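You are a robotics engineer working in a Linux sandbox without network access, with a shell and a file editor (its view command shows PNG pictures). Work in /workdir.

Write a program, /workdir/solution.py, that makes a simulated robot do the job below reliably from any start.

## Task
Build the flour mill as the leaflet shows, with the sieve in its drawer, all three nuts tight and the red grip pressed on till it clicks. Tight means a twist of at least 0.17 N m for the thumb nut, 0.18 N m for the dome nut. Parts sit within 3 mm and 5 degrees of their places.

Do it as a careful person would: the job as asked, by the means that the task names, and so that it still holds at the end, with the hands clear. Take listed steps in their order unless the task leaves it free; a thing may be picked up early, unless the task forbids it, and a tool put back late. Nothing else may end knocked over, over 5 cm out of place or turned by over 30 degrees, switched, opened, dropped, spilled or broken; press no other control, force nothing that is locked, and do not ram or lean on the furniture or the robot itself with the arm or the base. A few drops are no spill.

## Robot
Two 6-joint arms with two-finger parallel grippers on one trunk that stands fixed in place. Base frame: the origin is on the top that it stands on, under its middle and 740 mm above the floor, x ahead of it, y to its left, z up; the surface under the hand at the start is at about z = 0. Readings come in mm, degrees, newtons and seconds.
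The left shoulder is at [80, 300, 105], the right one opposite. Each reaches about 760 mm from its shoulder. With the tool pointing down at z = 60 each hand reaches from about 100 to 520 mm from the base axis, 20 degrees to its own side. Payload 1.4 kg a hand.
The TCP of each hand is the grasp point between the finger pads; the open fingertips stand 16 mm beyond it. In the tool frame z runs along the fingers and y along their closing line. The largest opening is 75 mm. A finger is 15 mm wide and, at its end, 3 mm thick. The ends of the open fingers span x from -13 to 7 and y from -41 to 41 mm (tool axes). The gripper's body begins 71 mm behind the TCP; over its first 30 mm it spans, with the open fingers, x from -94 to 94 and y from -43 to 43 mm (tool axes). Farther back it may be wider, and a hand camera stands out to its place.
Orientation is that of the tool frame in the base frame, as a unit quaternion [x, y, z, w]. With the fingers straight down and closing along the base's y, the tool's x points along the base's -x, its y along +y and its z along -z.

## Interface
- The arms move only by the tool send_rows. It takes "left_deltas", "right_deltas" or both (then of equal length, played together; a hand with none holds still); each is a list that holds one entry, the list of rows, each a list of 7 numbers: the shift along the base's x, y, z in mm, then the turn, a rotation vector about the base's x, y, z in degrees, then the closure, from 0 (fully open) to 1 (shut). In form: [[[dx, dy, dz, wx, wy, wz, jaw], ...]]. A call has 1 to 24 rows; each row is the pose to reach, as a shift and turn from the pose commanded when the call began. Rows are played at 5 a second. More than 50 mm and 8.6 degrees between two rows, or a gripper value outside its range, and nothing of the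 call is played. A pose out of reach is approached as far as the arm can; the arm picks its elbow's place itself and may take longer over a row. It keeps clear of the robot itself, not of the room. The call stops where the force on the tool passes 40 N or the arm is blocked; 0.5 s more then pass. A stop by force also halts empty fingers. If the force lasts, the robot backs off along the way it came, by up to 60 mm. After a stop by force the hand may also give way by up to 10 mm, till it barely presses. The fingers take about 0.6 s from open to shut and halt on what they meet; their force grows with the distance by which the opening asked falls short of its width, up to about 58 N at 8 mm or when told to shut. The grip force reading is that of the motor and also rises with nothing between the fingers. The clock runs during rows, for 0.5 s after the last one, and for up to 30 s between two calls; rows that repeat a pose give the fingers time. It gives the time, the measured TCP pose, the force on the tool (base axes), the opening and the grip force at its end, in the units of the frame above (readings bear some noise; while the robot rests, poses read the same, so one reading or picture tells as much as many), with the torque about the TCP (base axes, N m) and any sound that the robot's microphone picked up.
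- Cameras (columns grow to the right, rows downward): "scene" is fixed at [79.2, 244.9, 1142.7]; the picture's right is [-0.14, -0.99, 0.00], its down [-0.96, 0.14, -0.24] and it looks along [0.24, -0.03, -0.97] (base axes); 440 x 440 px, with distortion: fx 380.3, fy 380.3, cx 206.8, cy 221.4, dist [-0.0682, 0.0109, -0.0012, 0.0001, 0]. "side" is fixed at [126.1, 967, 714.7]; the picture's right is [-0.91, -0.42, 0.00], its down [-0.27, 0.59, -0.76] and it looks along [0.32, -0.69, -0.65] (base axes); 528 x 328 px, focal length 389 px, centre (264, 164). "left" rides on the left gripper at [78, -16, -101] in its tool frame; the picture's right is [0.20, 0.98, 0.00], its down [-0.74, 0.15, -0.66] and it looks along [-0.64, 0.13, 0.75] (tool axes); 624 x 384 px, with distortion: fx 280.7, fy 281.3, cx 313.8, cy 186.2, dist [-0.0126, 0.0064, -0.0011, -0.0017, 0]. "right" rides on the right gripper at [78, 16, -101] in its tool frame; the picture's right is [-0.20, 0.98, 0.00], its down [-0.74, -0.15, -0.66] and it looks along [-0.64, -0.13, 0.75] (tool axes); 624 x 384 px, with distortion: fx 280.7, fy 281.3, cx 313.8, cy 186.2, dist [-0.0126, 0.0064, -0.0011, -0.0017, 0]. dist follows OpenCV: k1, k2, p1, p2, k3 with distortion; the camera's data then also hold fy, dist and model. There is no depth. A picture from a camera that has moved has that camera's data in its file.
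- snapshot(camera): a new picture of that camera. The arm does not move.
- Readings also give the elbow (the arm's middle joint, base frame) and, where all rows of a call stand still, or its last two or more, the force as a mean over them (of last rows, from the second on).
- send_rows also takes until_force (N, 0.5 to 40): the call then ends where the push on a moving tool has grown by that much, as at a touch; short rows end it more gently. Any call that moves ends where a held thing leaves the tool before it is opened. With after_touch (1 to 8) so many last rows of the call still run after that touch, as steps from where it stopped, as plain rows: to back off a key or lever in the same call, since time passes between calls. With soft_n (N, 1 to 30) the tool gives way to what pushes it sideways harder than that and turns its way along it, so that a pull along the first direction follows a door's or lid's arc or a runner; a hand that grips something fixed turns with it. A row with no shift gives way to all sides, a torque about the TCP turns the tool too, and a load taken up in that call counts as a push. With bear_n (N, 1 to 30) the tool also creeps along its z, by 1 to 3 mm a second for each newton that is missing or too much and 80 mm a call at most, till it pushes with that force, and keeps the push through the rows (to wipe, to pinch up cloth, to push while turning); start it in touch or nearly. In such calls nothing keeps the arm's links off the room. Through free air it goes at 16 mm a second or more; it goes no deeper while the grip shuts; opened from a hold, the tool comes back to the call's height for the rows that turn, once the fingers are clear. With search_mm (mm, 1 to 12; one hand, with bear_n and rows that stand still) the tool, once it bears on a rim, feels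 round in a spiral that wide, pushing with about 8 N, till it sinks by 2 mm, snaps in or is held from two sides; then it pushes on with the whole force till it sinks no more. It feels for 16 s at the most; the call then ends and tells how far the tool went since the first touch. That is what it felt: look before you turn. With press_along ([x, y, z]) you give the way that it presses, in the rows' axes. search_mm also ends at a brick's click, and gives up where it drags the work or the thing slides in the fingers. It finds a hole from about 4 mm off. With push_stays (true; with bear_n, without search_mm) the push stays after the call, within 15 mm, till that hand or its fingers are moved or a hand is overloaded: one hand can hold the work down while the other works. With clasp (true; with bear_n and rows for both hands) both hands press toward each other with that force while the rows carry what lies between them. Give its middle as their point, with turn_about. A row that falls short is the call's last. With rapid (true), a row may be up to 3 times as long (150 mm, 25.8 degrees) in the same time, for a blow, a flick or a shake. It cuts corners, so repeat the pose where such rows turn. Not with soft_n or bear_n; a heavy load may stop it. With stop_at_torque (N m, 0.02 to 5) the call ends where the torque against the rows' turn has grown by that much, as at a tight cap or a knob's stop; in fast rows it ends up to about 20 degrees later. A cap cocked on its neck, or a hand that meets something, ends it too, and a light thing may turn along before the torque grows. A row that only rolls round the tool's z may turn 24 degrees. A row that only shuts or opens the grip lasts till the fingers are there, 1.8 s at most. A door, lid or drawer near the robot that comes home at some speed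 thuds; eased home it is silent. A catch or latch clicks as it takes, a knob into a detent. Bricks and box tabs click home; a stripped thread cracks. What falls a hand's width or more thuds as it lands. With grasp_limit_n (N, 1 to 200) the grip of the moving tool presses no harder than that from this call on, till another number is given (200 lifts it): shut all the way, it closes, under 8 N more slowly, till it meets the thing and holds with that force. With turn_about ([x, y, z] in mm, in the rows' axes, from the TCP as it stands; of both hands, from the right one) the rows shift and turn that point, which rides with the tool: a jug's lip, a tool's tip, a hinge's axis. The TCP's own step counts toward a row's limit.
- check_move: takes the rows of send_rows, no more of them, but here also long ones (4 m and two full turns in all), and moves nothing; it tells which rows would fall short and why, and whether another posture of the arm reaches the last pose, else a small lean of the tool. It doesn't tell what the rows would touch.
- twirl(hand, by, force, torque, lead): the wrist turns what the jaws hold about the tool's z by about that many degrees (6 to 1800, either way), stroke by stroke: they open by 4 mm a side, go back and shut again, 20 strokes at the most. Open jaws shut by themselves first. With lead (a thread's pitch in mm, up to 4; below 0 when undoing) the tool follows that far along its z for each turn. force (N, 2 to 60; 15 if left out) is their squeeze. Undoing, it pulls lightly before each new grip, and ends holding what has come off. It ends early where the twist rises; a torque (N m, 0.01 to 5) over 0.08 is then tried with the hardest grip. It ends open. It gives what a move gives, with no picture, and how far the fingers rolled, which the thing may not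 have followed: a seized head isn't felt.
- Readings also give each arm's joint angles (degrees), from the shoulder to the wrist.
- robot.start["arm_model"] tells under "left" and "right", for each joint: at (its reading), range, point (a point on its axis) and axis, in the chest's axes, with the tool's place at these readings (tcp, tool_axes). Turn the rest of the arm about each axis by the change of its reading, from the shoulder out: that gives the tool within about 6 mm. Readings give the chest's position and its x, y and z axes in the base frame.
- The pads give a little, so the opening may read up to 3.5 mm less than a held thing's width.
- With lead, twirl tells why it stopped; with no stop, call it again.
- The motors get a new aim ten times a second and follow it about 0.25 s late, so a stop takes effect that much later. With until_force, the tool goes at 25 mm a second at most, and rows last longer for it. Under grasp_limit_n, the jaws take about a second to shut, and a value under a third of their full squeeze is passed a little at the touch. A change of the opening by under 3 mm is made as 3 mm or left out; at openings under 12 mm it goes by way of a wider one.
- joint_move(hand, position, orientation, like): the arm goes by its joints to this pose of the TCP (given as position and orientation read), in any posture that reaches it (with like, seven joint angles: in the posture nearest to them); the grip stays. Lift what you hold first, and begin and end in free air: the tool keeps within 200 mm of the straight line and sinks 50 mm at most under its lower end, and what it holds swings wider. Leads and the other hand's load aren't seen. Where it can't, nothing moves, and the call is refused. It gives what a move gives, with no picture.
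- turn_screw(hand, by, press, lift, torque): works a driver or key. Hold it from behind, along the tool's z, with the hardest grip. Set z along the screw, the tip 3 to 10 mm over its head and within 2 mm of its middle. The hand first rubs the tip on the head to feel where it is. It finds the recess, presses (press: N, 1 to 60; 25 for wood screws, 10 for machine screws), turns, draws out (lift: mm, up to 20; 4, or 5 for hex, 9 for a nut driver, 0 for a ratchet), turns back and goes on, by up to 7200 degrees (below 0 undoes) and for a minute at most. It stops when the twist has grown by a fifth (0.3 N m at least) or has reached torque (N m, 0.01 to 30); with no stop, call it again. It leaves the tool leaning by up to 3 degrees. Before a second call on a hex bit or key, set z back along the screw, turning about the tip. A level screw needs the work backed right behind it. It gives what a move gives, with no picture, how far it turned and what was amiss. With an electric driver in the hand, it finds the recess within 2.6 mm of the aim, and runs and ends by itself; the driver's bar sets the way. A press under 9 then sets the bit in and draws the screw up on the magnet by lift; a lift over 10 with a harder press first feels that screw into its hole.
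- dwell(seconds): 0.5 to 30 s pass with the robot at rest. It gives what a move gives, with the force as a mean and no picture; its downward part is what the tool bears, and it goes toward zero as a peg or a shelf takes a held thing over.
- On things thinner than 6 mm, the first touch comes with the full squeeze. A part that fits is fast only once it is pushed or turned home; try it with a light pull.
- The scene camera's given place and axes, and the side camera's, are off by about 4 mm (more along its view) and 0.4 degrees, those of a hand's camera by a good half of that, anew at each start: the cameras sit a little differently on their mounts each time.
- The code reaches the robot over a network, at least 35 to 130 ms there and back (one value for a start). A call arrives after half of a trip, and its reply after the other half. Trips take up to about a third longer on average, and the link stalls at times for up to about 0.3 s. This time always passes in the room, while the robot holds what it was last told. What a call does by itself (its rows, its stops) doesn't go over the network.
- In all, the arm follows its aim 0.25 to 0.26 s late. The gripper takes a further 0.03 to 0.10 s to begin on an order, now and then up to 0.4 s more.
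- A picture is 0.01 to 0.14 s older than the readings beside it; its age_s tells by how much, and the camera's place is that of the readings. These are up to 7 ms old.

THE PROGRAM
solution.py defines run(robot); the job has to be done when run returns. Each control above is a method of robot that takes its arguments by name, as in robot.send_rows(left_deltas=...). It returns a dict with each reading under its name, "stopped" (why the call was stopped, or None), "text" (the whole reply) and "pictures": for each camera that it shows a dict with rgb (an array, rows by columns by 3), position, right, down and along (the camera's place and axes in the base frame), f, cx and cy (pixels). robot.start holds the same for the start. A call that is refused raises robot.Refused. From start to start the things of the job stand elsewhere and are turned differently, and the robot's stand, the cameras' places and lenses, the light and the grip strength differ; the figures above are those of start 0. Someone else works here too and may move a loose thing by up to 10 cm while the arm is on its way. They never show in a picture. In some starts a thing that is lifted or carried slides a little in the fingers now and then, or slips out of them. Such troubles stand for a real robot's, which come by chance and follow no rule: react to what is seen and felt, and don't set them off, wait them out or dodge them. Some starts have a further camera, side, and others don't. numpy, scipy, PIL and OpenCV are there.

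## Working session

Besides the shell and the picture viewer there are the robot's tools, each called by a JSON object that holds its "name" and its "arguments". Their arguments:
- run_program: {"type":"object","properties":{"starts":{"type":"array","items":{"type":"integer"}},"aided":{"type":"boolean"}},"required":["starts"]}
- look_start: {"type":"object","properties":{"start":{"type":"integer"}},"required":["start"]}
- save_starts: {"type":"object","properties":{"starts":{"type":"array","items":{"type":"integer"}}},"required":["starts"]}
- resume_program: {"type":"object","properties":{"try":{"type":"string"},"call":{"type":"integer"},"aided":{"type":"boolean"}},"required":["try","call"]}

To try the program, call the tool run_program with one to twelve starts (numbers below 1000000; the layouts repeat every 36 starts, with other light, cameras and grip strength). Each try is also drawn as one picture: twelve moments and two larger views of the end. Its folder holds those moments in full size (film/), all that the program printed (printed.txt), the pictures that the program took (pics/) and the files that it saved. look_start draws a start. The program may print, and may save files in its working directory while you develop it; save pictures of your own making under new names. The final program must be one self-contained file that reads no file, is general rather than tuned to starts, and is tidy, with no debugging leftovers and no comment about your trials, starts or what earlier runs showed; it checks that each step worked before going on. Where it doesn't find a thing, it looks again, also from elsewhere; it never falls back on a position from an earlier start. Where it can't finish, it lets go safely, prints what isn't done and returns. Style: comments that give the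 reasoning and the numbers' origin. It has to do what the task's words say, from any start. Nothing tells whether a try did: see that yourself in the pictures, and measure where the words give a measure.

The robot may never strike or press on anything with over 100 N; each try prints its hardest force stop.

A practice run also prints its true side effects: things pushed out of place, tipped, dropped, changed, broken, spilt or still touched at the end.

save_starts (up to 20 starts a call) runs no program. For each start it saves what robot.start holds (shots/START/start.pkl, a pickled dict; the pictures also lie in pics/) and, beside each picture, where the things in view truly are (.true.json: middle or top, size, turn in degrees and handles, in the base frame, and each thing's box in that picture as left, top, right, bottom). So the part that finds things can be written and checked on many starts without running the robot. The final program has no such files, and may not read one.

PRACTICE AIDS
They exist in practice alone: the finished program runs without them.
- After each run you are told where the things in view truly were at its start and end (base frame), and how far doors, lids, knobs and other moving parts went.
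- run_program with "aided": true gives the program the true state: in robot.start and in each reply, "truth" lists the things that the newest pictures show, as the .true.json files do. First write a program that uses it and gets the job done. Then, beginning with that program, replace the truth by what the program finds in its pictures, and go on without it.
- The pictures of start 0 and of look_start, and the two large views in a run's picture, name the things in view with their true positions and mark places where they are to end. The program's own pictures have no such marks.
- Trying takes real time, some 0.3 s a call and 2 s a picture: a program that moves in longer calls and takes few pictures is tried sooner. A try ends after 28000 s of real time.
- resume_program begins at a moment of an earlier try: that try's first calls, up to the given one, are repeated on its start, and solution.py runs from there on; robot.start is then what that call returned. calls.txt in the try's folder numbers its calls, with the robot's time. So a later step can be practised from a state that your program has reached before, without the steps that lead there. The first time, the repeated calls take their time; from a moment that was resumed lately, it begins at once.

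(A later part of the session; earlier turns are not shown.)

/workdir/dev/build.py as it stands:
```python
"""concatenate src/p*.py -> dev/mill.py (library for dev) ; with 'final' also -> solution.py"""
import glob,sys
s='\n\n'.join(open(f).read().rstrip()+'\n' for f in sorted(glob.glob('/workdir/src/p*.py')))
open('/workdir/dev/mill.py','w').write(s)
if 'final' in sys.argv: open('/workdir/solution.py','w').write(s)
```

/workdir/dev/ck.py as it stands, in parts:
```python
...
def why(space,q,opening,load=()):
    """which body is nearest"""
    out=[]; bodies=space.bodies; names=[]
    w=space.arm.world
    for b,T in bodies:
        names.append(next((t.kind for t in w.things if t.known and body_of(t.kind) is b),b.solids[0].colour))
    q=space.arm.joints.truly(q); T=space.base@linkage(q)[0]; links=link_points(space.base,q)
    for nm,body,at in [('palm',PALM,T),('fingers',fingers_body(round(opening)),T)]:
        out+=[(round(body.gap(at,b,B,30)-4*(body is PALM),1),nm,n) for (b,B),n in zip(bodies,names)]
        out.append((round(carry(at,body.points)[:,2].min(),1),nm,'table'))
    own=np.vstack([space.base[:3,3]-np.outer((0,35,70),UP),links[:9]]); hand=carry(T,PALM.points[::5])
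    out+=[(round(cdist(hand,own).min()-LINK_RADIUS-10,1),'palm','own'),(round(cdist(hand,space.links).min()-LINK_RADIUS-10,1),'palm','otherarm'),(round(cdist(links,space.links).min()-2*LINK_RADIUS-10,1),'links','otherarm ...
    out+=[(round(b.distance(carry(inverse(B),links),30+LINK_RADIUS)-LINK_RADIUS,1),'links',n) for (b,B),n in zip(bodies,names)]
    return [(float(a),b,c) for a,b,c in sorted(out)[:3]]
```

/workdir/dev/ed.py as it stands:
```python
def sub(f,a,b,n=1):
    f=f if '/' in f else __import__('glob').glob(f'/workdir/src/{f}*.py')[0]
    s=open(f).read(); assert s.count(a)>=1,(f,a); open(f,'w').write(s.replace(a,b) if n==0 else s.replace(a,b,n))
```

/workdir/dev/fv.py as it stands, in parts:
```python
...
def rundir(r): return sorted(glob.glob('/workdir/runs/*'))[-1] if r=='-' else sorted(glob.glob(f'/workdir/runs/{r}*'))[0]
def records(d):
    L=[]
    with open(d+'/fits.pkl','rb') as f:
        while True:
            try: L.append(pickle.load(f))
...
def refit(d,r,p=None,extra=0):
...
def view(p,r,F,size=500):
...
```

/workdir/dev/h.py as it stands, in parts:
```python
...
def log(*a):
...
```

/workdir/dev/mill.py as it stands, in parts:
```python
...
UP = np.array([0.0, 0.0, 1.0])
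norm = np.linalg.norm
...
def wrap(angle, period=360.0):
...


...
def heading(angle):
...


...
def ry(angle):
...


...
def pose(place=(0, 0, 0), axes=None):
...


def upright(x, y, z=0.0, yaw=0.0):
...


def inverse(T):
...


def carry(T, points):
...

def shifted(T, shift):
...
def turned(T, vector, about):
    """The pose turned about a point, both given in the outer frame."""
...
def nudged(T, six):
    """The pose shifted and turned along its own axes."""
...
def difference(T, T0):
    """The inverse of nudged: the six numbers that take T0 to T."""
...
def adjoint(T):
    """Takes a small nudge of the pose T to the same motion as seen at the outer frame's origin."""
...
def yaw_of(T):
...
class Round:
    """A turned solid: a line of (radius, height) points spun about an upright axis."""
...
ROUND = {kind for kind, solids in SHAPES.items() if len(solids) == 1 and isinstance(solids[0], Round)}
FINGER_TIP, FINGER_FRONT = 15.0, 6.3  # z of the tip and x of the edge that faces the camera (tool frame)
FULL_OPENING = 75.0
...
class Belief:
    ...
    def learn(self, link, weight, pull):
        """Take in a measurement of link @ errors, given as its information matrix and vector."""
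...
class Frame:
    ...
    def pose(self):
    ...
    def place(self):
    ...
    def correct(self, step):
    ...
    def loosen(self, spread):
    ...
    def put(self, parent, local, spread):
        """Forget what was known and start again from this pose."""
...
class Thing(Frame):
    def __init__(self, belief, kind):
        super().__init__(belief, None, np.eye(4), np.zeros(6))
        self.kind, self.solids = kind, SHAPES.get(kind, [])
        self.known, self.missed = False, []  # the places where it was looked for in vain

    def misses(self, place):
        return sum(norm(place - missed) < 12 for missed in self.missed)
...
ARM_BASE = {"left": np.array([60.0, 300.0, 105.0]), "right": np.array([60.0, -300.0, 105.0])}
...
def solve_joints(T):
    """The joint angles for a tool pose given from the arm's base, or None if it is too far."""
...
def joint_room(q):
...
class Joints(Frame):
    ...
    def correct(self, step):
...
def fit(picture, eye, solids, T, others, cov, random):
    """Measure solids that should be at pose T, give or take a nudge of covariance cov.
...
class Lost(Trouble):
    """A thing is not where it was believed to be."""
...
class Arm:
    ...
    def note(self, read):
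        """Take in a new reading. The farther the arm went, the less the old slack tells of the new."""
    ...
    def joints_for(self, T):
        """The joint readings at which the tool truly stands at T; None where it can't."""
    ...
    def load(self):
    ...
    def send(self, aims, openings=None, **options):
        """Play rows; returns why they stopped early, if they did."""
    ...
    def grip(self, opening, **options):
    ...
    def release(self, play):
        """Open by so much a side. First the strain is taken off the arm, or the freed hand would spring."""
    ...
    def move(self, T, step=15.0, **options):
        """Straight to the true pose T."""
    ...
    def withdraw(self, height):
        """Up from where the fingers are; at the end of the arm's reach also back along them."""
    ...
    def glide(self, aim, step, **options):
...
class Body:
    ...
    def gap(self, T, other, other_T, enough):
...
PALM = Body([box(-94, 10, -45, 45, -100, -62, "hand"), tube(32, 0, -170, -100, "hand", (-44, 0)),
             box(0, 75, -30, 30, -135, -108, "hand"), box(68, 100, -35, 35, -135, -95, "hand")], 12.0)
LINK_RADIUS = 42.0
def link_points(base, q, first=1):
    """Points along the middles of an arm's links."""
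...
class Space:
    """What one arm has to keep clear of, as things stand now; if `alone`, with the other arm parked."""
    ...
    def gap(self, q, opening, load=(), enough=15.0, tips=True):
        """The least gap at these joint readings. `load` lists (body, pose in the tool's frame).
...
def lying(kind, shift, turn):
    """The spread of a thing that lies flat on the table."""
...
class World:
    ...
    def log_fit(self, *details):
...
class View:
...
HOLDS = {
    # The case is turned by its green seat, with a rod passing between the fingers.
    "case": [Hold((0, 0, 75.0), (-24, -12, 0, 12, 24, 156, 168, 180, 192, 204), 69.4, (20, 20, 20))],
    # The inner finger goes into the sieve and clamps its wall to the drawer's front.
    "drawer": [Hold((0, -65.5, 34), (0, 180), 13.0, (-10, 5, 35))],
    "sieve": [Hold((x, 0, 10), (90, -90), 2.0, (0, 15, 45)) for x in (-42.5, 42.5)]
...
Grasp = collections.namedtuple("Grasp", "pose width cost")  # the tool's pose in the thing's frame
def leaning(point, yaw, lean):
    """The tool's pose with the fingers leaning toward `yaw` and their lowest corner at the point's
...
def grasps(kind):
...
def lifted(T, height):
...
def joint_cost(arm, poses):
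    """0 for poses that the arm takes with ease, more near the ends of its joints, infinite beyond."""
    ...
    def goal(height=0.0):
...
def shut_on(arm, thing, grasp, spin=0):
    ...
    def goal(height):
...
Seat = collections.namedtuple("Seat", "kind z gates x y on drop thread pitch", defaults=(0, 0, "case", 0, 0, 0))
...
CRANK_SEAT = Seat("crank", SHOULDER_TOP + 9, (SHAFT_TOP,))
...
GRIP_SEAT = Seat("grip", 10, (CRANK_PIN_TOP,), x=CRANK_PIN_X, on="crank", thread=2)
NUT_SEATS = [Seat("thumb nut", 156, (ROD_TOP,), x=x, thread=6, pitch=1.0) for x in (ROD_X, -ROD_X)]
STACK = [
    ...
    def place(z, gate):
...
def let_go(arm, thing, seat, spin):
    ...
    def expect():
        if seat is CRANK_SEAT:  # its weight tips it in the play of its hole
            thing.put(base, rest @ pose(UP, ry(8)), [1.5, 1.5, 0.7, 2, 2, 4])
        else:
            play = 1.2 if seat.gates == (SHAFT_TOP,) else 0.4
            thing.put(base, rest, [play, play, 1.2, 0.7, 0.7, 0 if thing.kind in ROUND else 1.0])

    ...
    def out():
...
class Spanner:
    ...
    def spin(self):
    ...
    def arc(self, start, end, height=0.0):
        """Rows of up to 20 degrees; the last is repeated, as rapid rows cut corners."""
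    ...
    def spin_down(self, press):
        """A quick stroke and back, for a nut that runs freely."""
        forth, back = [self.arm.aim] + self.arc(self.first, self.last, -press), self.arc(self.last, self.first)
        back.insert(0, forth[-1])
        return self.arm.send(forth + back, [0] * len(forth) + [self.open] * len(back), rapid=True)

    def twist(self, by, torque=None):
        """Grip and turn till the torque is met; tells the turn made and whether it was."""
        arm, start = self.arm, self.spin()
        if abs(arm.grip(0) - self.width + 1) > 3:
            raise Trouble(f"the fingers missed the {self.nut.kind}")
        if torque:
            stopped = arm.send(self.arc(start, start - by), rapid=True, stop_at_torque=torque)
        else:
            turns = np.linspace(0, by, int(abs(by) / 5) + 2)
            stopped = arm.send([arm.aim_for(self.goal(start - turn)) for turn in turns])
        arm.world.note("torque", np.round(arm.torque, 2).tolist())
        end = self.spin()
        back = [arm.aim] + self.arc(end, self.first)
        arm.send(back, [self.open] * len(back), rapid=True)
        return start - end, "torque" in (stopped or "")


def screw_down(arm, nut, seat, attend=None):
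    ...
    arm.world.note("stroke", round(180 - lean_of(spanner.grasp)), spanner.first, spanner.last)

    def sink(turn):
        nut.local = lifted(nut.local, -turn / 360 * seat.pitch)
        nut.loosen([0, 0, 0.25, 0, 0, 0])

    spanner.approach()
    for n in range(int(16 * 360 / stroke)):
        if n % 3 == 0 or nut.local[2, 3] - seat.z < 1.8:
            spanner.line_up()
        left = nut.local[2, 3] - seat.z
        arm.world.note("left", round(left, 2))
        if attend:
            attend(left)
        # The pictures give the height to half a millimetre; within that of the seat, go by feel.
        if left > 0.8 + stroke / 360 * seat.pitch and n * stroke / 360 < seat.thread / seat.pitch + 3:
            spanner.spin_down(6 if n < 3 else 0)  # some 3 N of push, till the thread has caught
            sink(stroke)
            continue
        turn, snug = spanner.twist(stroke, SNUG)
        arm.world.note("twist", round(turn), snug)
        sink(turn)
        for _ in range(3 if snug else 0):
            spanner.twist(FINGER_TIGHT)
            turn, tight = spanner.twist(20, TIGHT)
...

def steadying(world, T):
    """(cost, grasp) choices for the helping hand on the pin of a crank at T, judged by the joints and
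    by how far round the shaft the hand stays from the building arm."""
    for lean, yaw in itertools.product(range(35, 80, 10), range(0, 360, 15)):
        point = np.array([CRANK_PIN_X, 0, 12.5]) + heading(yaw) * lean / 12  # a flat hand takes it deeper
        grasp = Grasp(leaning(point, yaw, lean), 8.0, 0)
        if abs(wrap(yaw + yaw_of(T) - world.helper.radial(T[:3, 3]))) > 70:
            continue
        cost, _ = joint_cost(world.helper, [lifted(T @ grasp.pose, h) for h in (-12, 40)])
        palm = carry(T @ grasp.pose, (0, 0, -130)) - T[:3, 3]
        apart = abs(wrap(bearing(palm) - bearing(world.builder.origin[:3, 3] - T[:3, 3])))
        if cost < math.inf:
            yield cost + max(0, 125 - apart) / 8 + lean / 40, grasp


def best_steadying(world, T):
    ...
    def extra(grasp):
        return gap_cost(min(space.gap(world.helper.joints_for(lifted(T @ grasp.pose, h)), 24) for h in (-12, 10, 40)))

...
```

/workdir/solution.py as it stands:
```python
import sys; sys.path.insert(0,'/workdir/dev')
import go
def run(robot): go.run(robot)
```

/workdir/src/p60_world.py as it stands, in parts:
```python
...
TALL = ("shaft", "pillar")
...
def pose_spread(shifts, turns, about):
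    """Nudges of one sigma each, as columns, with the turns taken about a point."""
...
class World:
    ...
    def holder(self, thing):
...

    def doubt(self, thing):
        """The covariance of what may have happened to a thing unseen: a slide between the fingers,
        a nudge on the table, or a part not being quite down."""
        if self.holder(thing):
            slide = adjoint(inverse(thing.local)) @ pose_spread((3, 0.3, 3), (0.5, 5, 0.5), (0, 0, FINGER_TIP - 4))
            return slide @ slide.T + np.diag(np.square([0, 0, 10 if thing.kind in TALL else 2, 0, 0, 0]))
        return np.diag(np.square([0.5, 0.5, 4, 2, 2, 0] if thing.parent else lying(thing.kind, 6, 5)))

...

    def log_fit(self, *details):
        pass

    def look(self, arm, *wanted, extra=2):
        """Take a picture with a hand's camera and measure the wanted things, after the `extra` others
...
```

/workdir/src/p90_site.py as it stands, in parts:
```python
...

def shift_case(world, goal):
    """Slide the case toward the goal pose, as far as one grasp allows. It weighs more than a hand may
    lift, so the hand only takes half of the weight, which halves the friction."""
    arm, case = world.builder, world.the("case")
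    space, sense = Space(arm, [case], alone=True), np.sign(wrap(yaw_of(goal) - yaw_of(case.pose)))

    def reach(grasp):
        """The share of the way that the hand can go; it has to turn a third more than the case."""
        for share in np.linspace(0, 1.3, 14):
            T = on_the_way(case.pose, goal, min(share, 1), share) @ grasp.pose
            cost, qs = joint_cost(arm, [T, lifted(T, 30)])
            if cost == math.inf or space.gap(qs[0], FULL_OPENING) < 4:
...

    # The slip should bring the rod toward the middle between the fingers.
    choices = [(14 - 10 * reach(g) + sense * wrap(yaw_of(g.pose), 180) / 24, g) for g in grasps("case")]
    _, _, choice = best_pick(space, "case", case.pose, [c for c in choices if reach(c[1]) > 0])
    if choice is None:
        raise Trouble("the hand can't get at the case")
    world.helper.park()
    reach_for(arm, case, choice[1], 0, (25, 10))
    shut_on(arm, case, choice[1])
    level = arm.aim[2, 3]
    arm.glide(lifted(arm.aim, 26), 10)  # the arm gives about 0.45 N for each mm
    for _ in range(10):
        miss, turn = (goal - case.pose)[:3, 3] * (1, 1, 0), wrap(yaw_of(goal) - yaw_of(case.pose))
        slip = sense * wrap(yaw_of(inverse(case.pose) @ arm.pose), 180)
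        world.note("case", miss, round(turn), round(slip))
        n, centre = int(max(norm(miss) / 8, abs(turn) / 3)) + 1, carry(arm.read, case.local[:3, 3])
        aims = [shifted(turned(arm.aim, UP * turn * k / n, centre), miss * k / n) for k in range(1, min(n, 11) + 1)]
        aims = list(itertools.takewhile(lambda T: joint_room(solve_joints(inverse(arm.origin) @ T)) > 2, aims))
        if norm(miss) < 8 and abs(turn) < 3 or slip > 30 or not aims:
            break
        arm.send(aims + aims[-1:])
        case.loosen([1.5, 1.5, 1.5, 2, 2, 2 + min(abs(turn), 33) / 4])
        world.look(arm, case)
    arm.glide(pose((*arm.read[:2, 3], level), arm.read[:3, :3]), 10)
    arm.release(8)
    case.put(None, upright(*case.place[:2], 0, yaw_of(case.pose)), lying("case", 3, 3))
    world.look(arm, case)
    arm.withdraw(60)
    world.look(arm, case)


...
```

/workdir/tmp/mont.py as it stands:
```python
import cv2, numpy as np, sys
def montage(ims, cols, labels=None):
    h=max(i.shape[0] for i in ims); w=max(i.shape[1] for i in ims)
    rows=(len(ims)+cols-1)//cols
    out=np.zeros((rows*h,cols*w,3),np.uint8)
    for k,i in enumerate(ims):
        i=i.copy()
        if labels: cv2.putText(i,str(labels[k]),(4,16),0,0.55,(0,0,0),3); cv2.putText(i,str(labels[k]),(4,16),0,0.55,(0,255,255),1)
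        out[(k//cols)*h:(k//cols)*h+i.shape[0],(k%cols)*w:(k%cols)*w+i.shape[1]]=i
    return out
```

View /workdir/tmp/m.png

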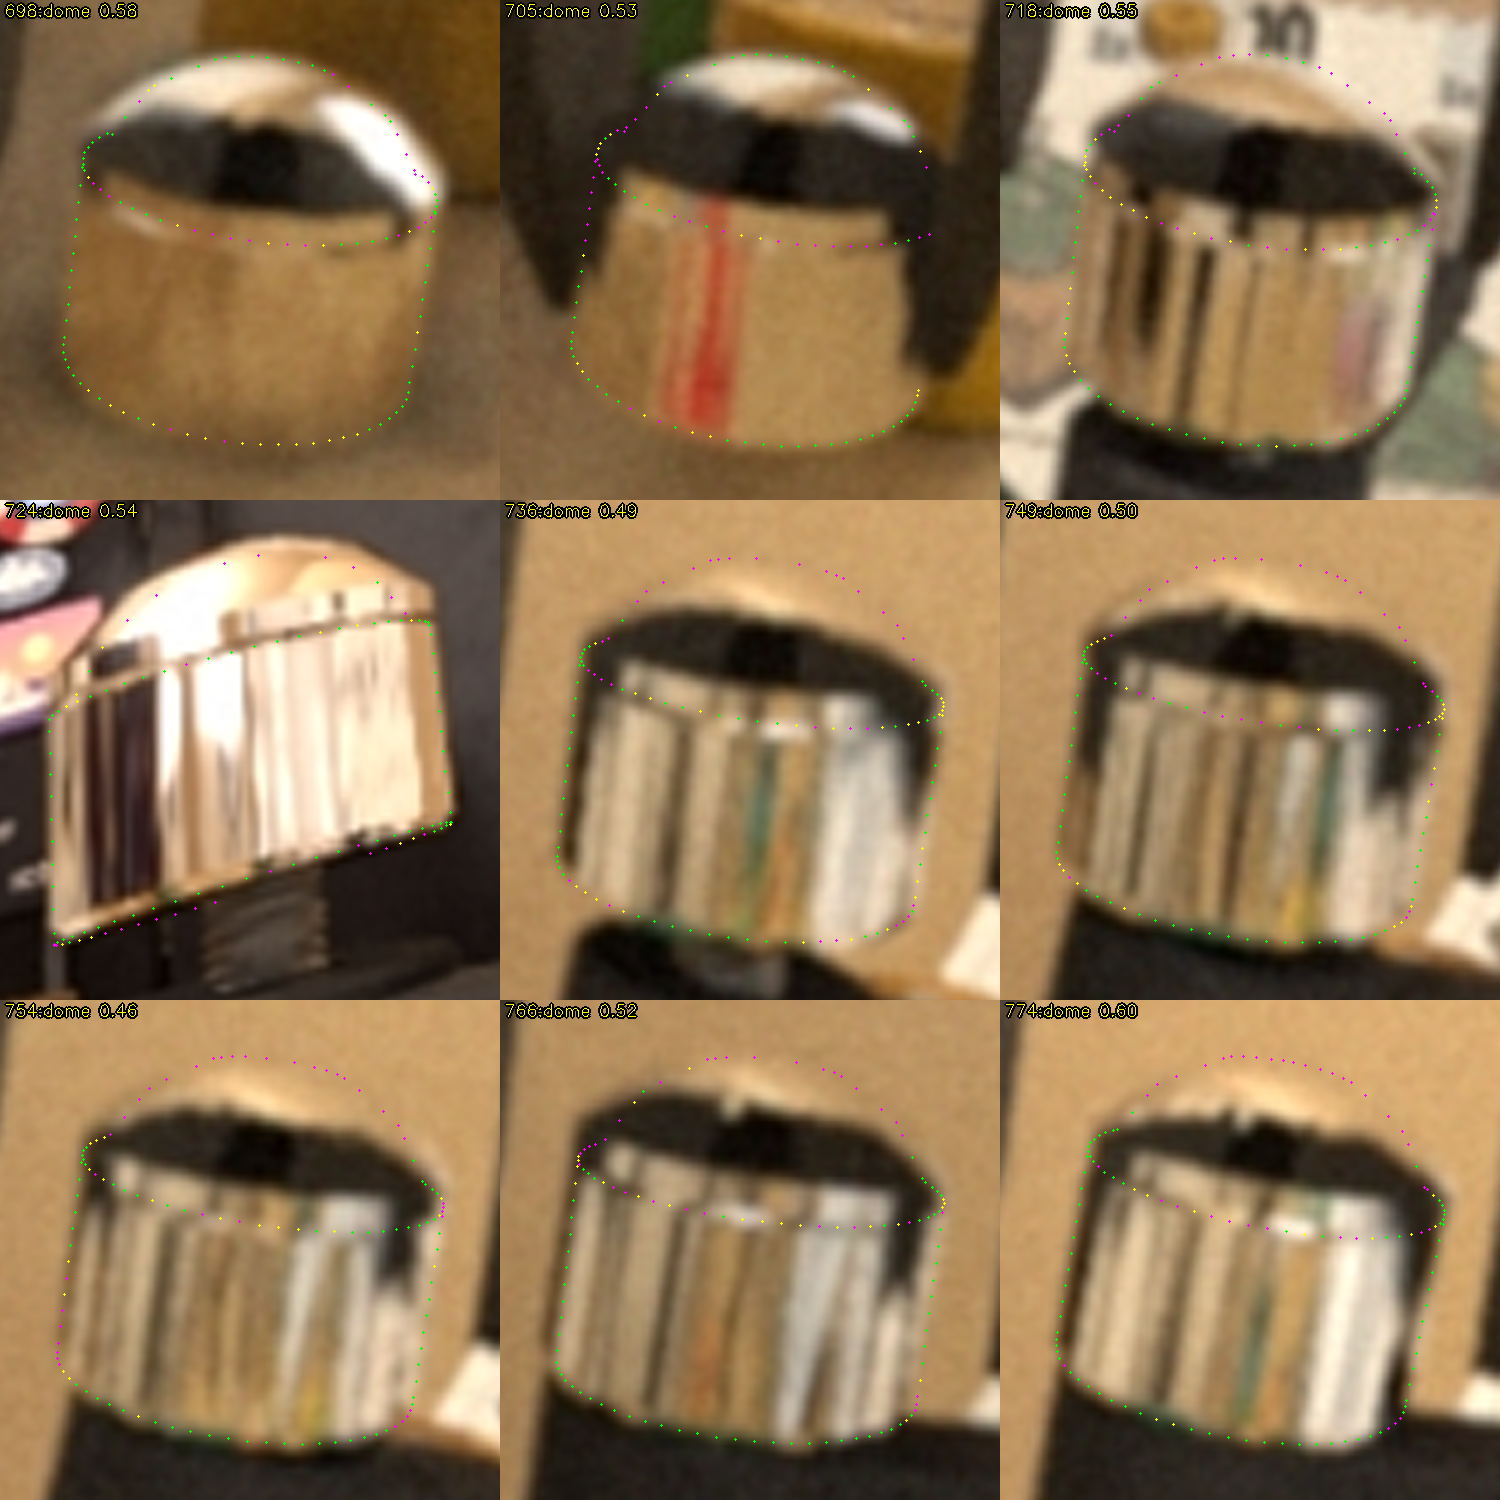

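```bash
cd /workdir; export PYTHONPATH=$PYTHONPATH:/workdir/tmp:/workdir/dev:/workdir/src OMP_NUM_THREADS=1
cp -r src old/src_1300
python - <<'EOF'
from ed import sub
sub('p20','''Round([(0, 0), (12.8, 0), (12.8, 14.5), (11.6, 15), (9, 19.3), (5, 22), (0, 23)], "mirror",
                       rims=[1, 2])],''','''Round([(0, 0), (12.9, 0), (12.9, 14.3), (12.5, 16.8), (9.5, 20.3), (5, 22.5), (0, 23)], "mirror",
                       rims=[1, 3])],''')
sub('p40','''    sure = edge > 0.57 and len(sight.points) > 70
''','''    sure = edge > (0.4 if solids[0].colour in ("cream", "white") else 0.57) and len(sight.points) > 70
''')
sub('p60','''        return np.diag(np.square([0.5, 0.5, 4, 2, 2, 0] if thing.parent else lying(thing.kind, 6, 5)))
''','''        return np.diag(np.square(PLAY.get(thing.kind, (0.5, 0.5, 4, 2, 2, 0)) if thing.parent
                                 else lying(thing.kind, 6, 5)))
''')
sub('p60','''TALL = ("shaft", "pillar")
''','''TALL = ("shaft", "pillar")
# How far parts that have been put in may be off their seats: a sieve can hang on the drawer's rim,
# a bridge can jam askew, and the crank turns freely.
PLAY = {"sieve": (1.5, 1.5, 7, 6, 6, 1), "drawer": (0.5, 5, 0.3, 0.3, 0.3, 0.5), "bridge": (0.5, 0.5, 5, 3, 4, 0.5),
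        "crank": (0.8, 0.8, 3, 3, 3, 7)}
''')
sub('p60','''        if wary:
            doubt''','''        if wary or thing.kind == "crank":
            doubt''')
sub('p60','''        self.log_fit(picture, eye, thing, found, wary and found is wide)
        if found.good:
            self.belief.learn(link, found.weight, found.pull)
        return found.good
''','''        self.log_fit(picture, eye, thing, found, found is wide)
        if found.good:
            self.belief.learn(link, found.weight, found.pull)
        return found.good if found.good or found.count >= 40 or not thing.parent and thing.kind in ROUND else None
''')
sub('p60','''        found = fit(*scene, cov, self.random)
        if found is None or''','''        found, wide = fit(*scene, cov, self.random), None
        if found is None or''')
sub('p80','GRIP_SEAT = Seat("grip", 10,','GRIP_SEAT = Seat("grip", 9,')
EOF
python dev/build.py; cat dev/x_self.py | head -40
python - <<'EOF'
from fv import *
d=rundir('044_start38'); L=records(d)
w=type('W',(),{'holder':lambda s,t:None})()
for r in L:
    if r['kind']=='sieve' and 46<=r['n']<=56:
        p,F=refit(d,r); _,G=refit(d,r,p,np.diag(np.square(PLAY['sieve'])))
        print(r['n'],'%.2f %.2f'%(F.edge,F.score),F.nudge,'| %.2f %.2f'%(G.edge,G.score),G.nudge,G.good,G.count,F.count)
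d=rundir('044_start0'); L=records(d)
for r in L:
    if r['kind']=='dome nut' and r['n']>690:
        p,F=refit(d,r); print(r['n'],'%.2f -> %.2f'%(r['edge'],F.edge),r['nudge'][:3],F.nudge[:3])
EOF
```

```text
from h import *
def run(robot):
    watchdog(400)
    w=World(robot); arm=w.builder; rng=np.random.default_rng(1); out=[]
    sp=Space(arm)
    for k in range(20000):
        if len(out)>=150: break
        r=rng.uniform(75,150); az=rng.uniform(-20,20); p=arm.origin[:3,3]*(1,1,0)+heading(az)*r+UP*rng.choice([2,17,37])
        T=leaning(p,az+rng.uniform(-120,120),rng.uniform(-45,30)); q=solve_joints(inverse(arm.origin)@T)
        if joint_room(q)<3: continue
        links=link_points(arm.origin,q); own=np.vstack([arm.origin[:3,3]-np.outer((0,35,70),UP),links[:9]]); hand=carry(T,PALM.points)
        D=cdist(hand,own); g=D.min()-LINK_RADIUS; i,j=np.unravel_index(D.argmin(),D.shape)
        if not -22<g<20: continue
        rep=robot.check_move(left_deltas=[arm.rows([T],[45])])
        out.append((g,q,T,rep['text'],PALM.points[i],j))
    pickle.dump(out,open('self.pkl','wb'))
46 0.68 0.83 [-0.   0.1  0.1  1.1 -0.   0.2] | 0.69 0.85 [-0.1  0.2 -0.3  1.5  0.3 -0. ] True 344 343
50 0.52 0.62 [ 1.   0.9  0.6  1.1  1.7 -1.1] | 0.43 0.57 [ 0.2 -2.8  9.9 17.2 -1.4  0.4] True 338 336
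694 0.39 -> 0.37 [ 0.8 -1.2  0.6] [ 0.5 -0.4 -0.6]
696 0.51 -> 0.51 [0.5 0.5 0.9] [ 0.6  0.1 -0.4]
698 0.58 -> 0.62 [-0.1  0.3  0.4] [ 0.1 -0.3 -0.3]
701 0.50 -> 0.58 [-0.5  0.3  0.6] [ 0.6  0.6 -0.1]
703 0.50 -> 0.59 [-1.4 -0.3  0.6] [-0.2 -0.2 -0.2]
705 0.54 -> 0.61 [-1.  -0.   0.5] [ 0.3  0.  -0.3]
708 0.42 -> 0.50 [-1.1 -0.1  0.3] [-0.5 -0.2 -0.1]
711 0.45 -> 0.49 [-1.1 -0.1  0.3] [-0.5 -0.1 -0. ]
714 0.44 -> 0.44 [-0.8 -0.2  0.3] [-0.3 -0.1 -0. ]
718 0.55 -> 0.58 [ 1.7 -1.2  2.2] [ 2.5 -1.2  1.7]
724 0.54 -> 0.71 [-0.8  0.9 -0.6] [-0.1 -0.6 -0.3]
734 0.48 -> 0.46 [-0.3 -0.  -0.4] [ 0.   0.7 -0.9]
736 0.49 -> 0.42 [0.4 0.4 0.4] [0.6 0.5 0.1]
740 0.55 -> 0.55 [-0.4 -0.2 -0.7] [-0.2  0.3 -0.9]
745 0.53 -> 0.49 [0.7 0.1 0.1] [0.7 0.3 0.1]
749 0.50 -> 0.46 [0.4 0.1 0.3] [0.4 0.2 0.2]
754 0.46 -> 0.44 [-0.1 -0.3  0.5] [ 0.1 -0.1  0.3]
761 0.48 -> 0.46 [-0.3  0.7  0.4] [-0.3  0.9 -0.3]
766 0.51 -> 0.46 [-0.4  0.5  0.2] [-0.6  0.1  0.5]
771 0.47 -> 0.42 [ 0.   0.7 -0.5] [-0.1  0.1 -0.1]
774 0.60 -> 0.60 [-1.   1.3  1.5] [-0.9  1.6  0.1]
```

```bash
cd /workdir; export PYTHONPATH=$PYTHONPATH:/workdir/tmp:/workdir/dev:/workdir/src OMP_NUM_THREADS=1
python - <<'EOF'
from fv import *
d=rundir('044_start38'); L=records(d); ims=[]
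for r in L:
    if r['kind']=='sieve' and r['n']==50:
        p,F=refit(d,r); ims.append(view(p,r,F,600))
        for sp in ((1.5,1.5,7,6,6,1),(3,5,8,8,8,2)):
            _,G=refit(d,r,p,np.diag(np.square(sp))); print(G.edge,G.score,G.nudge); ims.append(view(p,r,G,600))
cv2.imwrite('/workdir/tmp/m.png',np.hstack(ims))
EOF
python3 dev/short.py runs/044_start38/log.txt | sed -n '/=== 1 the sieve/,/=== 2/p' | cut -c1-200
```

```text
0.43188464204354 0.5679301367191762 [ 0.2 -2.8  9.9 17.2 -1.4  0.4]
0.45253670592686157 0.6338680096425674 [ 0.2 -5.2  8.2 17.6  0.2  1.2]
=== 1 the sieve
 * way sieve 5.5 left 15 [(4.7)]
22 l1 d 0,0,0 got -0.1,0.1,0.1 z237 w18.5 F0,0,0  
23 l19 d 278,-309,-155 r36/36 got 277,-309,-152 z85 w18.5 F2,0,2  
24 L crank n107 e.65 f.67 s1 d1.4 | sieve n267 e.64 f.46 s3 d0.9
25 l5 d 0.9,0.5,-38 got 0.8,0.3,-38 z48 w18.5 F0,-1,0 until_force:14 
26 L bridge n244 e.88 f.66 s4 d3.1 | sieve n354 e.55 f.42 s9 d0.5
27 l3 d 0.2,-0.2,-19 got 0.8,0.5,-19 z29 w18.5 F-1,1,1 until_force:14 
28 L bridge n274 e.83 f.63 s3 d2.3 | sieve n431 e.51 f.41 s9 d1.4
29 l2 d -0.5,-0.7,-5.6 got -0.9,-0.8,-6.5 z22 w18.5 F0,0,1  
30 l1 d 0,0,0 got -0.3,-0.3,-0.7 z22 w2.1c F2,0,1  
31 L sieve n392 e.57 f.43 s6 d0.4
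32 l5 d 0.3,-0.3,32 got -1.5,0.4,26 z47 w2.1c F0,0,-1  
33 L sieve WIDE n390 e.69 f.42 s1 d2.2
34 l2 d -2.1,0.1,8.1 got -2.2,0.1,8.2 z55 w2.1c F0,0,0  
35 L sieve n389 e.62 f.39 s0 d0.4
36 l24 d -87,-60,26 r89/89 got -84,-61,32 z87 w2.1c F0,0,0  
37 L drawer n59 e.70 f.29 s0 d0.2 | case n214 e.70 f.57 s4 d2.0 | sieve n387 e.71 f.53 s1 d0.4 | ring n64 e.71 f.39 s5 d1.7
38 l2 d -0.9,0.7,-7 got -0.3,1,-7.1 z80 w2.1c F0,-1,-1  
39 l3 d -0.2,0,-5.7 got -1,0.1,-6.7 z74 w2.1c F0,-1,0 until_force:7 
40 L drawer n150 e.58 f.37 s2 d1.5 | case n189 e.66 f.59 s0 d0.4 | sieve n386 e.70 f.53 s1 d0.3 | ring n59 e.73 f.39 s2 d1.0
41 l2 d 0.9,-0.3,-1.7 got 0.4,-0.4,-1.1 z72 w2.1c F0,-1,0  
42 l2 d 0.7,0.1,-0.6 got 1,0.3,-1.7 z71 w2.1c F-4,0,-2  
 * aligned [0.2 0.1 1.6 0.3 0.5 0]
43 l7 d 0,0,-8.5 got 0.3,0.1,-2.5 z68 w2.1c F0,-1,5  
 * sank to [0.6 0.1 -1 0.2 0.2 0]
44 l24 d 0,0,0 got 0.9,0.4,-1.8 z66 w2.1c F1,-2,4  
 * felt [1.6 0.8 -3.1 1 0.1 0.1]
45 l2 d 0,0,1 got -0.1,0.1,0.1 z66 w2.1c F1,-2,4  
46 L drawer n172 e.58 f.54 s3 d0.5 | case n171 e.67 f.62 s1 d0.5 | sieve n343 e.68 f.49 s11 d0.1
 * end [1.8 0.8 -1 1.7 -0 0.3]
47 l2 d 0,0,2.9 got -0.1,0,0.2 z67 w2.1c F0,-1,2  
48 l1 d 0,0,0 got 0.1,0,0 z67 w10.1 F-1,0,0  
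49 l2 d 1.3,0.5,11 got -1.4,0.6,7 z74 w10.1 F0,0,-1  
50 L drawer BAD n526 e.37 f.35 s6 d1.5 | case n194 e.70 f.57 s4 d1.2 | sieve n331 e.51 f.31 s11 d1.1 | ring n31 e.71 f.37 s1 d0.8
51 l3 d -1.1,0.6,22 got -0.3,0.4,23 z96 w10.1 F0,0,-1  
 * seated True [0.5 0.1 -0.4 1 1.5 -1]
--- done the sieve t=113 cpu 8 | case at [390.0, 35.0, 85.0] y-90.0 t0; sieve at [263.0, 207.0, 46.0] y-176.0 t14
== checkpoint 02 call 51 real 210s
=== 2 the drawer
```

View /workdir/tmp/m.png

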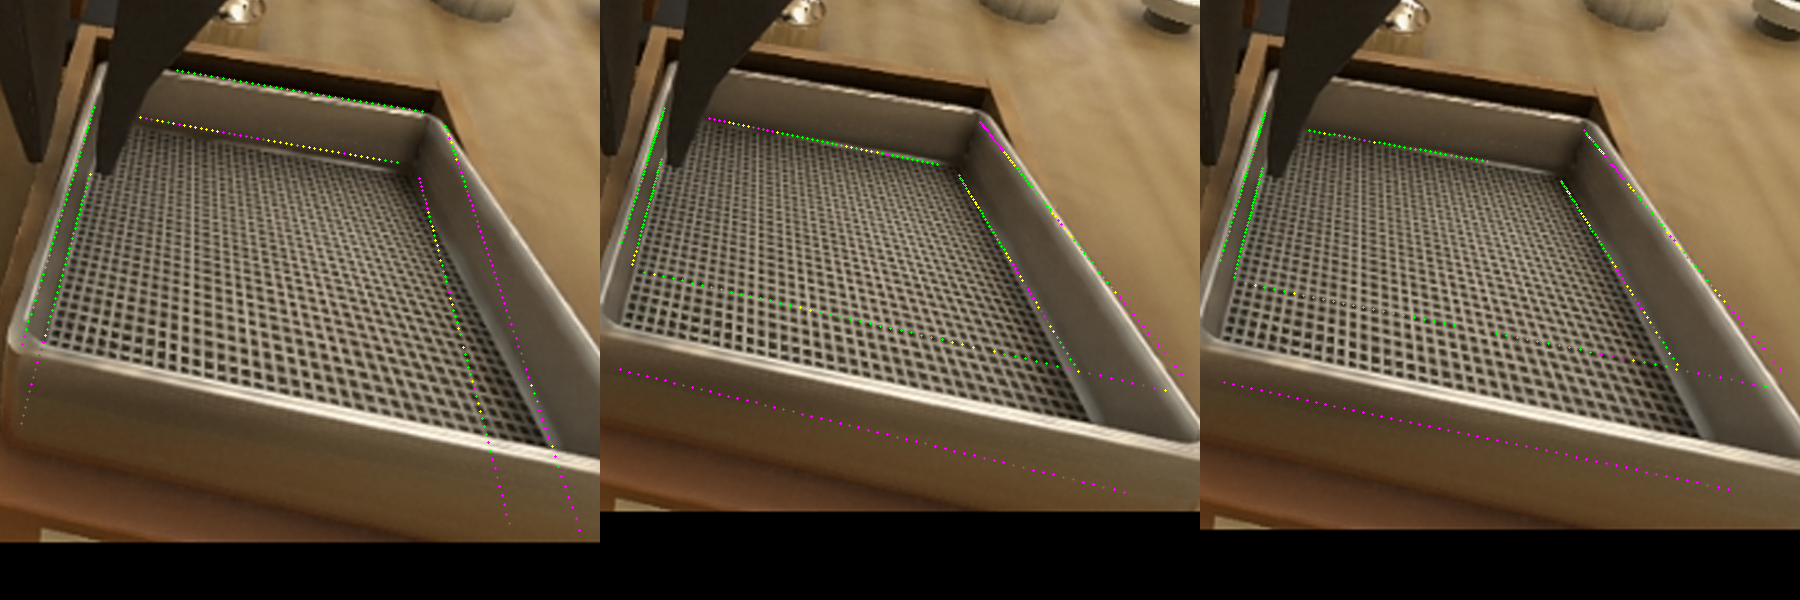

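```bash
cd /workdir; export PYTHONPATH=$PYTHONPATH:/workdir/tmp:/workdir/dev:/workdir/src OMP_NUM_THREADS=1
python - <<'EOF'
from ed import sub
import re
s=open('src/p60_world.py').read()
a=s.index('    def doubt(self, thing):'); b=s.index('    def log_fit(self')
s=s[:a]+'''    def doubts(self, thing):
        """What may have happened to a thing unseen, as (nudge, covariance): a slide between the fingers,
        a push on the table, or a part not being quite down."""
        if self.holder(thing):
            slide = adjoint(inverse(thing.local)) @ pose_spread((3, 0.3, 3), (0.5, 5, 0.5), (0, 0, FINGER_TIP - 4))
            along = np.diag(np.square([0, 0, 10 if thing.kind in TALL else 2, 0, 0, 0]))
            return [(np.zeros(6), slide @ slide.T + along)]
        spread = PLAY.get(thing.kind, (0.5, 0.5, 4, 2, 2, 0)) if thing.parent else lying(thing.kind, 6, 5)
        nudges = [np.zeros(6)]
        if thing.kind == "sieve" and thing.parent:  # it may hang on the drawer's rim by any of its sides
            nudges += [np.r_[0, 0, 11, 13.5 * heading(angle)] for angle in (0, 90, 180, 270)]
        return [(nudge, np.diag(np.square(spread))) for nudge in nudges]

    def measure(self, picture, eye, thing, wary=False):
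        """Fit one thing to a picture and learn from it. True if it was seen, False if it is not
        where it should be, None if too little of it is in view. When wary, wider searches are made too."""
        link, hiders = self.belief.link(thing, eye), self.hiders(thing)
        cov = link @ self.belief.cov @ link.T

        def attempt(nudge, doubt):
            return fit(picture, eye.pose, thing.solids, nudged(thing.pose, nudge), hiders, cov + doubt, self.random)

        found, mishap = attempt(np.zeros(6), 0), None
        if found is None or found.count < 20:
            return None
        for doubt in self.doubts(thing) if wary or thing.kind == "crank" else ():
            wide = attempt(*doubt)
            if wide and wide.good and wide.count > 0.5 * found.count and wide.score > found.score + 0.06:
                found, mishap = wide, doubt
        if mishap:
            thing.correct(mishap[0])
            self.belief.cov[thing.rows, thing.rows] += mishap[1]
        self.log_fit(picture, eye, thing, found, bool(mishap))
        if found.good:
            self.belief.learn(self.belief.link(thing, eye), found.weight, found.pull)
        return found.good if found.good or found.count >= 40 or thing.kind in ROUND else None

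'''+s[b:]
s=s.replace('''# How far parts that have been put in may be off their seats: a sieve can hang on the drawer's rim,
# a bridge can jam askew, and the crank turns freely.
PLAY = {"sieve": (1.5, 1.5, 7, 6, 6, 1), "drawer"''','''# How far parts that have been put in may be off their seats, in mm and degrees: the drawer may stand
# out, the bridge may jam askew, and the crank turns freely.
PLAY = {"sieve": (1.5, 1.5, 2, 2, 2, 1), "drawer"''')
open('src/p60_world.py','w').write(s)

# spanner
sub('p85','''        back.insert(0, forth[-1])
        return self.arm.send(forth + back, [0] * len(forth) + [self.open] * len(back), rapid=True)
''','''        back.insert(0, forth[-1])
        if self.arm.send(forth + back, [0] * len(forth) + [self.open] * len(back), rapid=True):
            self.swing_back()

    def swing_back(self):
        self.arm.grip(self.open)
        start = self.spin()
        if norm(difference(self.goal(start), self.arm.pose)[:3]) > 10:
            self.arm.move(self.goal(start), step=6)
        self.arm.send(self.arc(start, self.first), rapid=True)
''')
sub('p85','''        end = self.spin()
        back = [arm.aim] + self.arc(end, self.first)
        arm.send(back, [self.open] * len(back), rapid=True)
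        return start - end, "torque" in (stopped or "")
''','''        turn = start - self.spin()
        self.swing_back()
        return turn, "torque" in (stopped or "")
''')
sub('p85','''    def sink(turn):
        nut.local = lifted''','''    def sink(turn):
        nut.turns += turn / 360
        nut.local = lifted''')
sub('p85','''        # The pictures give the height to half a millimetre; within that of the seat, go by feel.
        if left > 0.8 + stroke / 360 * seat.pitch and n * stroke / 360 < seat.thread / seat.pitch + 3:
''','''        # Pictures give the height to 2 mm, and counting the turns to one; near the seat, go by feel.
        if left > 2.2 and nut.turns < seat.thread / seat.pitch - 1.4:
''')
sub('p85','if n % 3 == 0 or nut.local[2, 3] - seat.z < 1.8:','if n % 3 == 0 or n % 2 == 0 and nut.local[2, 3] - seat.z < 2.2:')
sub('p30','''        self.known, self.missed = False, []  # the places where it was looked for in vain
''','''        self.known, self.missed = False, []  # the places where it was looked for in vain
        self.turns = 0.0  # how far it has been screwed on
''')
# helper poses
sub('p87','''def steadying(world, T):''','''def pin_poses(T, grasp):
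    """The hand's poses at the pin of a crank that is level at T or droops from there, and over it."""
    return [lifted(T @ tip @ grasp.pose, height) for tip in (np.eye(4), DROOP) for height in (0, 38)]


def steadying(world, T):''')
sub('p87','joint_cost(world.helper, [lifted(T @ grasp.pose, h) for h in (-12, 40)])','joint_cost(world.helper, pin_poses(T, grasp))')
sub('p87','min(space.gap(world.helper.joints_for(lifted(T @ grasp.pose, h)), 24) for h in (-12, 10, 40))','min(space.gap(world.helper.joints_for(at), 24) for at in pin_poses(T, grasp))')
sub('p80','''        if seat is CRANK_SEAT:  # its weight tips it in the play of its hole
            thing.put(base, rest @ pose(UP, ry(8)), [1.5''','''        if seat is CRANK_SEAT:
            thing.put(base, rest @ DROOP, [1.5''')
sub('p80','''NUT_SEATS = [''','''DROOP = pose(UP, ry(8))  # till it is clamped, the crank's weight tips it in the play of its hole
NUT_SEATS = [''')
# case slip
s=open('src/p90_site.py').read()
a=s.index('    shut_on(arm, case, choice[1])'); b=s.index('    case.put(None, upright(*case.place[:2]')
s=s[:a]+'''    shut_on(arm, case, choice[1])
    with contextlib.suppress(Lost):  # if the fingers slip off, the case just stays where it has got to
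        drag_case(arm, goal, sense)
    arm.release(FULL_OPENING)
    case.known = True
'''+s[b:]
s=s.replace('''def shift_case(world, goal):
    """Slide the case toward the goal pose, as far as one grasp allows. It weighs more than a hand may
    lift, so the hand only takes half of the weight, which halves the friction."""
''','''def drag_case(arm, goal, sense):
    """The case weighs more than a hand may lift, so the hand only takes half of the weight, which
    halves the friction. It is turned in that sense till the fingers have slipped too far round."""
    world, case, level = arm.world, arm.held, arm.aim[2, 3]
    arm.glide(lifted(arm.aim, 26), 10)  # the arm gives about 0.45 N for each mm
    for _ in range(10):
        miss, turn = (goal - case.pose)[:3, 3] * (1, 1, 0), wrap(yaw_of(goal) - yaw_of(case.pose))
        slip = sense * wrap(yaw_of(inverse(case.pose) @ arm.pose), 180)
        world.note("case", miss, round(turn), round(slip))
        n, centre = int(max(norm(miss) / 8, abs(turn) / 3)) + 1, carry(arm.read, case.local[:3, 3])
        aims = [shifted(turned(arm.aim, UP * turn * k / n, centre), miss * k / n) for k in range(1, min(n, 11) + 1)]
        aims = list(itertools.takewhile(lambda T: joint_room(solve_joints(inverse(arm.origin) @ T)) > 2, aims))
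        if norm(miss) < 8 and abs(turn) < 3 or slip > 30 or not aims:
            break
        arm.send(aims + aims[-1:])
        case.loosen([1.5, 1.5, 1.5, 2, 2, 2 + min(abs(turn), 33) / 4])
        world.look(arm, case)
    arm.glide(pose((*arm.read[:2, 3], level), arm.read[:3, :3]), 10)


def shift_case(world, goal):
    """Slide the case toward the goal pose, as far as one grasp allows."""
''')
s=s.replace('''lying("case", 3, 3))
    world.look(arm, case)
    arm.withdraw(60)
    world.look(arm, case)
''','''lying("case", 4, 5))
    seen = world.look(arm, case)
    arm.withdraw(60)
    if not world.look(arm, case) and not seen:
        raise Lost(case)
''')
open('src/p90_site.py','w').write(s)
EOF
python dev/build.py
python - <<'EOF'
from fv import *
d=rundir('044_start38'); L=records(d)
for d,n in ((d,50),(rundir('044_start0'),None),(rundir('044_start42'),None),(rundir('044_start7'),None)):
    L=records(d); c=[int(l.split()[4]) for l in open(d+'/log.txt') if l.startswith('== checkpoint 02')][0]
    r=[r for r in L if r['kind']=='sieve' and r['n']<=c][-1]; p,F=refit(d,r); out=['%.2f'%F.score]
    for nd in [np.zeros(6)]+[np.r_[0, 0, 11, 13.5 * heading(angle)] for angle in (0, 90, 180, 270)]:
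        r2=dict(r); r2['T']=nudged(r['T'],nd); _,G=refit(d,r2,p,np.diag(np.square(PLAY['sieve']))); out.append('%.2f'%G.score)
    print(d,r['n'],out)
# self collision data
D=pickle.load(open('/workdir/runs/045_start32/self.pkl','rb')); o=pose(ARM_BASE['left'])
rows=[]
for g,q,T,text,_,_ in D:
    links=link_points(o,q); own=np.vstack([o[:3,3]-np.outer((0,35,70),UP),links[:9]])
    P=PALM.points; cam=P[:,0]>12
    rows.append((round(cdist(carry(T,P[~cam]),own).min()),round(cdist(carry(T,P[cam]),own).min()),'body' in text))
print('refused',sorted((a,b) for a,b,c in rows if c)); print('ok',sorted((a,b) for a,b,c in rows if not c))
EOF
```

```text
/workdir/runs/044_start38 50 ['0.62', '0.58', '0.85', '0.42', '0.49', '0.50']
/workdir/runs/044_start0 48 ['0.78', '0.83', '0.53', '0.66', '0.54', '0.53']
/workdir/runs/044_start42 56 ['0.93', '0.93', '0.62', '0.58', '0.60', '0.41']
/workdir/runs/044_start7 64 ['0.79', '0.86', '0.69', '0.63', '0.64', '0.67']
refused [(22, 40), (24, 59), (24, 59), (24, 69), (24, 87), (26, 52), (27, 34), (27, 39), (27, 61), (28, 52), (28, 61), (29, 34), (30, 64), (31, 65), (33, 39), (35, 50), (35, 60), (35, 84), (35, 103), (37, 21), (37, 40), (37, 48), (37, 92), (38, 56), (38, 63), (38, 69), (38, 73), (38, 86), (38, 102), (40, 102), (41, 42), (41, 46), (41, 47), (42, 35), (42, 50), (42, 56), (42, 59), (42, 64), (42, 87), (42, 92), (45, 59), (45, 61), (46, 32), (46, 95), (47, 67), (48, 30), (49, 37), (49, 74), (49, 79), (49, 88), (50, 27), (50, 83), (51, 33), (52, 71), (53, 46), (54, 67), (54, 99), (54, 100), (55, 44), (56, 74), (56, 90), (56, 90), (57, 39), (57, 88), (57, 97), (58, 61), (58, 81), (59, 100), (60, 29), (60, 65), (60, 84), (63, 35), (82, 22), (88, 32), (89, 25), (93, 29), (95, 25), (100, 25), (101, 27), (103, 37), (108, 24), (108, 34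)]
ok [(49, 59), (55, 24), (56, 61), (57, 28), (57, 43), (58, 43), (59, 41), (59, 58), (60, 60), (61, 72), (61, 74), (61, 118), (62, 31), (62, 45), (62, 50), (62, 63), (63, 48), (63, 56), (67, 27), (70, 47), (71, 52), (72, 62), (74, 36), (76, 31), (76, 57), (77, 50), (77, 50), (79, 53), (82, 55), (83, 38), (84, 21), (85, 46), (85, 53), (88, 23), (89, 23), (89, 28), (90, 39), (93, 36), (94, 36), (97, 29), (98, 32), (105, 38), (105, 51), (107, 36), (108, 36), (110, 49), (111, 33), (111, 43), (112, 31), (114, 40), (116, 43), (116, 50), (117, 46), (119, 58), (120, 43), (122, 49), (123, 48), (123, 51), (123, 58), (124, 50), (125, 53), (128, 55), (129, 54), (134, 59), (135, 62), (137, 58), (137, 58), (140, 59)]
```

```bash
cd /workdir; export PYTHONPATH=$PYTHONPATH:/workdir/tmp:/workdir/dev:/workdir/src OMP_NUM_THREADS=1
python - <<'EOF'
from ed import sub
sub('p55','''LINK_RADIUS = 42.0
''','''LINK_RADIUS = 42.0
# The robot refuses poses with its rails within 60 mm of its own upper arm's axis, or its camera within 36.
OWN_ROOM = np.where(PALM.points[::3, :1] > 12, 36.0, 60.0)
''')
sub('p55','''        hand = carry(T, PALM.points[::5])
        enough = min(enough, cdist(hand, np.vstack([own, self.links])).min() - LINK_RADIUS - 10,
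                     cdist(links, self.links).min() - 2 * LINK_RADIUS - 10)
''','''        hand = carry(T, PALM.points[::3])
        enough = min(enough, (cdist(hand, own) - OWN_ROOM).min(), cdist(hand, self.links).min() - LINK_RADIUS - 10,
                     cdist(links, self.links).min() - 2 * LINK_RADIUS - 10)
''')
sub('p70','''def grasps(kind):
    return [Grasp(leaning(hold.point, yaw, lean), hold.width, abs(lean - hold.leans[1]) / 10)
            for hold in HOLDS[kind] for yaw in hold.yaws for lean in range(hold.leans[0], hold.leans[2] + 1, 5)]
''','''def grasps(kind, any_lean=False):
    """The grasps that may serve on the mill; a thing that is only moved aside may be taken at any lean."""
    return [Grasp(leaning(hold.point, yaw, lean), hold.width, abs(lean - hold.leans[1]) / 10)
            for hold in HOLDS[kind] for yaw in hold.yaws
            for lean in (range(-40, 61, 5) if any_lean else range(hold.leans[0], hold.leans[2] + 1, 5))]
''')
sub('p75','''    carriers = []
    for arm in world.arms.values():
        space, choices = Space(arm, [thing], alone=True), [(g.cost / 2, g) for g in grasps(thing.kind)]
        for _ in range(4):
''','''    carriers = []
    for any_lean, arm in itertools.product((False, True), world.arms.values()):
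        space, choices = Space(arm, [thing], alone=True), [(g.cost / 2, g) for g in grasps(thing.kind, any_lean)]
        for _ in range(0 if any_lean and any(carrier[0] < 5 for carrier in carriers) else 4):
''')
EOF
sed -i 's/hand=carry(T,PALM.points\[::5\])/hand=carry(T,PALM.points[::3])/; s/round(cdist(hand,own).min()-LINK_RADIUS-10,1)/round((cdist(hand,own)-OWN_ROOM).min(),1)/' dev/ck.py
python dev/build.py; (timeout 570 python dev/fake.py 3 8 15 28 > tmp/f1.txt 2>&1 & timeout 570 python dev/fake.py 32 20 34 1 > tmp/f2.txt 2>&1; wait); cat tmp/f1.txt tmp/f2.txt | cut -c1-600
```

```text
3 OK cpu 59 sim 964 calls 555 pics 206 relays ['dome nut/l'] sites ['10.8:[391.2  70.2]-93>[391.2 150.2]-69'] 3 hard [('cone', 8.6, 'r'), ('crank', 10.4, 'l'), ('grip', 3.3, 'r')] ['the drawer 23'] 
8 FAIL the ring: the ring does not go on in fit_part bring lower cpu 25 sim 168 calls 106 pics 51 relays [] sites ['5.8:[416.9  48.3]-100>[400.9  64.3]-80'] 2 hard [] ['the drawer 11'] 
15 OK cpu 77 sim 933 calls 542 pics 206 relays ['thumb nut/l'] sites ['7.2:[338.  54.]64>[338.  54.]169'] 2 hard [('hopper', 2.9, 'r'), ('thumb nut', inf, 'l'), ('dome nut', 2.2, 'r')] ['the drawer 17'] 
28 FAIL the ring: the ring does not go on in fit_part bring lower cpu 42 sim 210 calls 118 pics 52 relays ['bush/l'] sites ['4.4:[372.  26.]-89>[372.  26.]-89'] 2 hard [('shaft', 2.1, 'r'), ('cone', 8.4, 'r')] ['the drawer 25'] 
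32 FAIL the cone: neither hand gets at the cone in fit_part bring fetch relay cpu 53 sim 201 calls 121 pics 59 relays ['ring/l', 'thumb nut/l', 'drawer/l'] sites ['18.5:[431.9 471.5]2>[335.9 407.5]-121'] 4 hard [('drawer', inf, 'l'), ('cone', inf, 'l')] ['the drawer 29'] 
20 OK cpu 78 sim 967 calls 554 pics 208 relays ['thumb nut/r', 'crank/l'] sites ['7.1:[405. 347.]-103>[357. 363.]-123'] 2 hard [('thumb nut', inf, 'l'), ('crank', inf, 'l'), ('crank', 11.2, 'l')] ['the cone 10', 'the thumb nut 10', 'the crank 12', 'tightening the dome nut 8'] 
34 OK cpu 88 sim 977 calls 562 pics 214 relays ['hopper/r', 'bridge/l'] sites ['9.7:[415.  39.]76>[399. 135.]-175'] 2 hard [('hopper', inf, 'l'), ('bridge', inf, 'l'), ('thumb nut', 3.2, 'r')] ['the drawer 43'] 
1 FAIL the ring: the ring does not go on in fit_part bring lower cpu 51 sim 244 calls 151 pics 72 relays ['sieve/l', 'drawer/l'] sites ['7.7:[422.9  28. ]-97>[390.9  60. ]-171'] 3 hard [('sieve', inf, 'l'), ('drawer', inf, 'l')] ['the sieve 17', 'the drawer 25'] 
```

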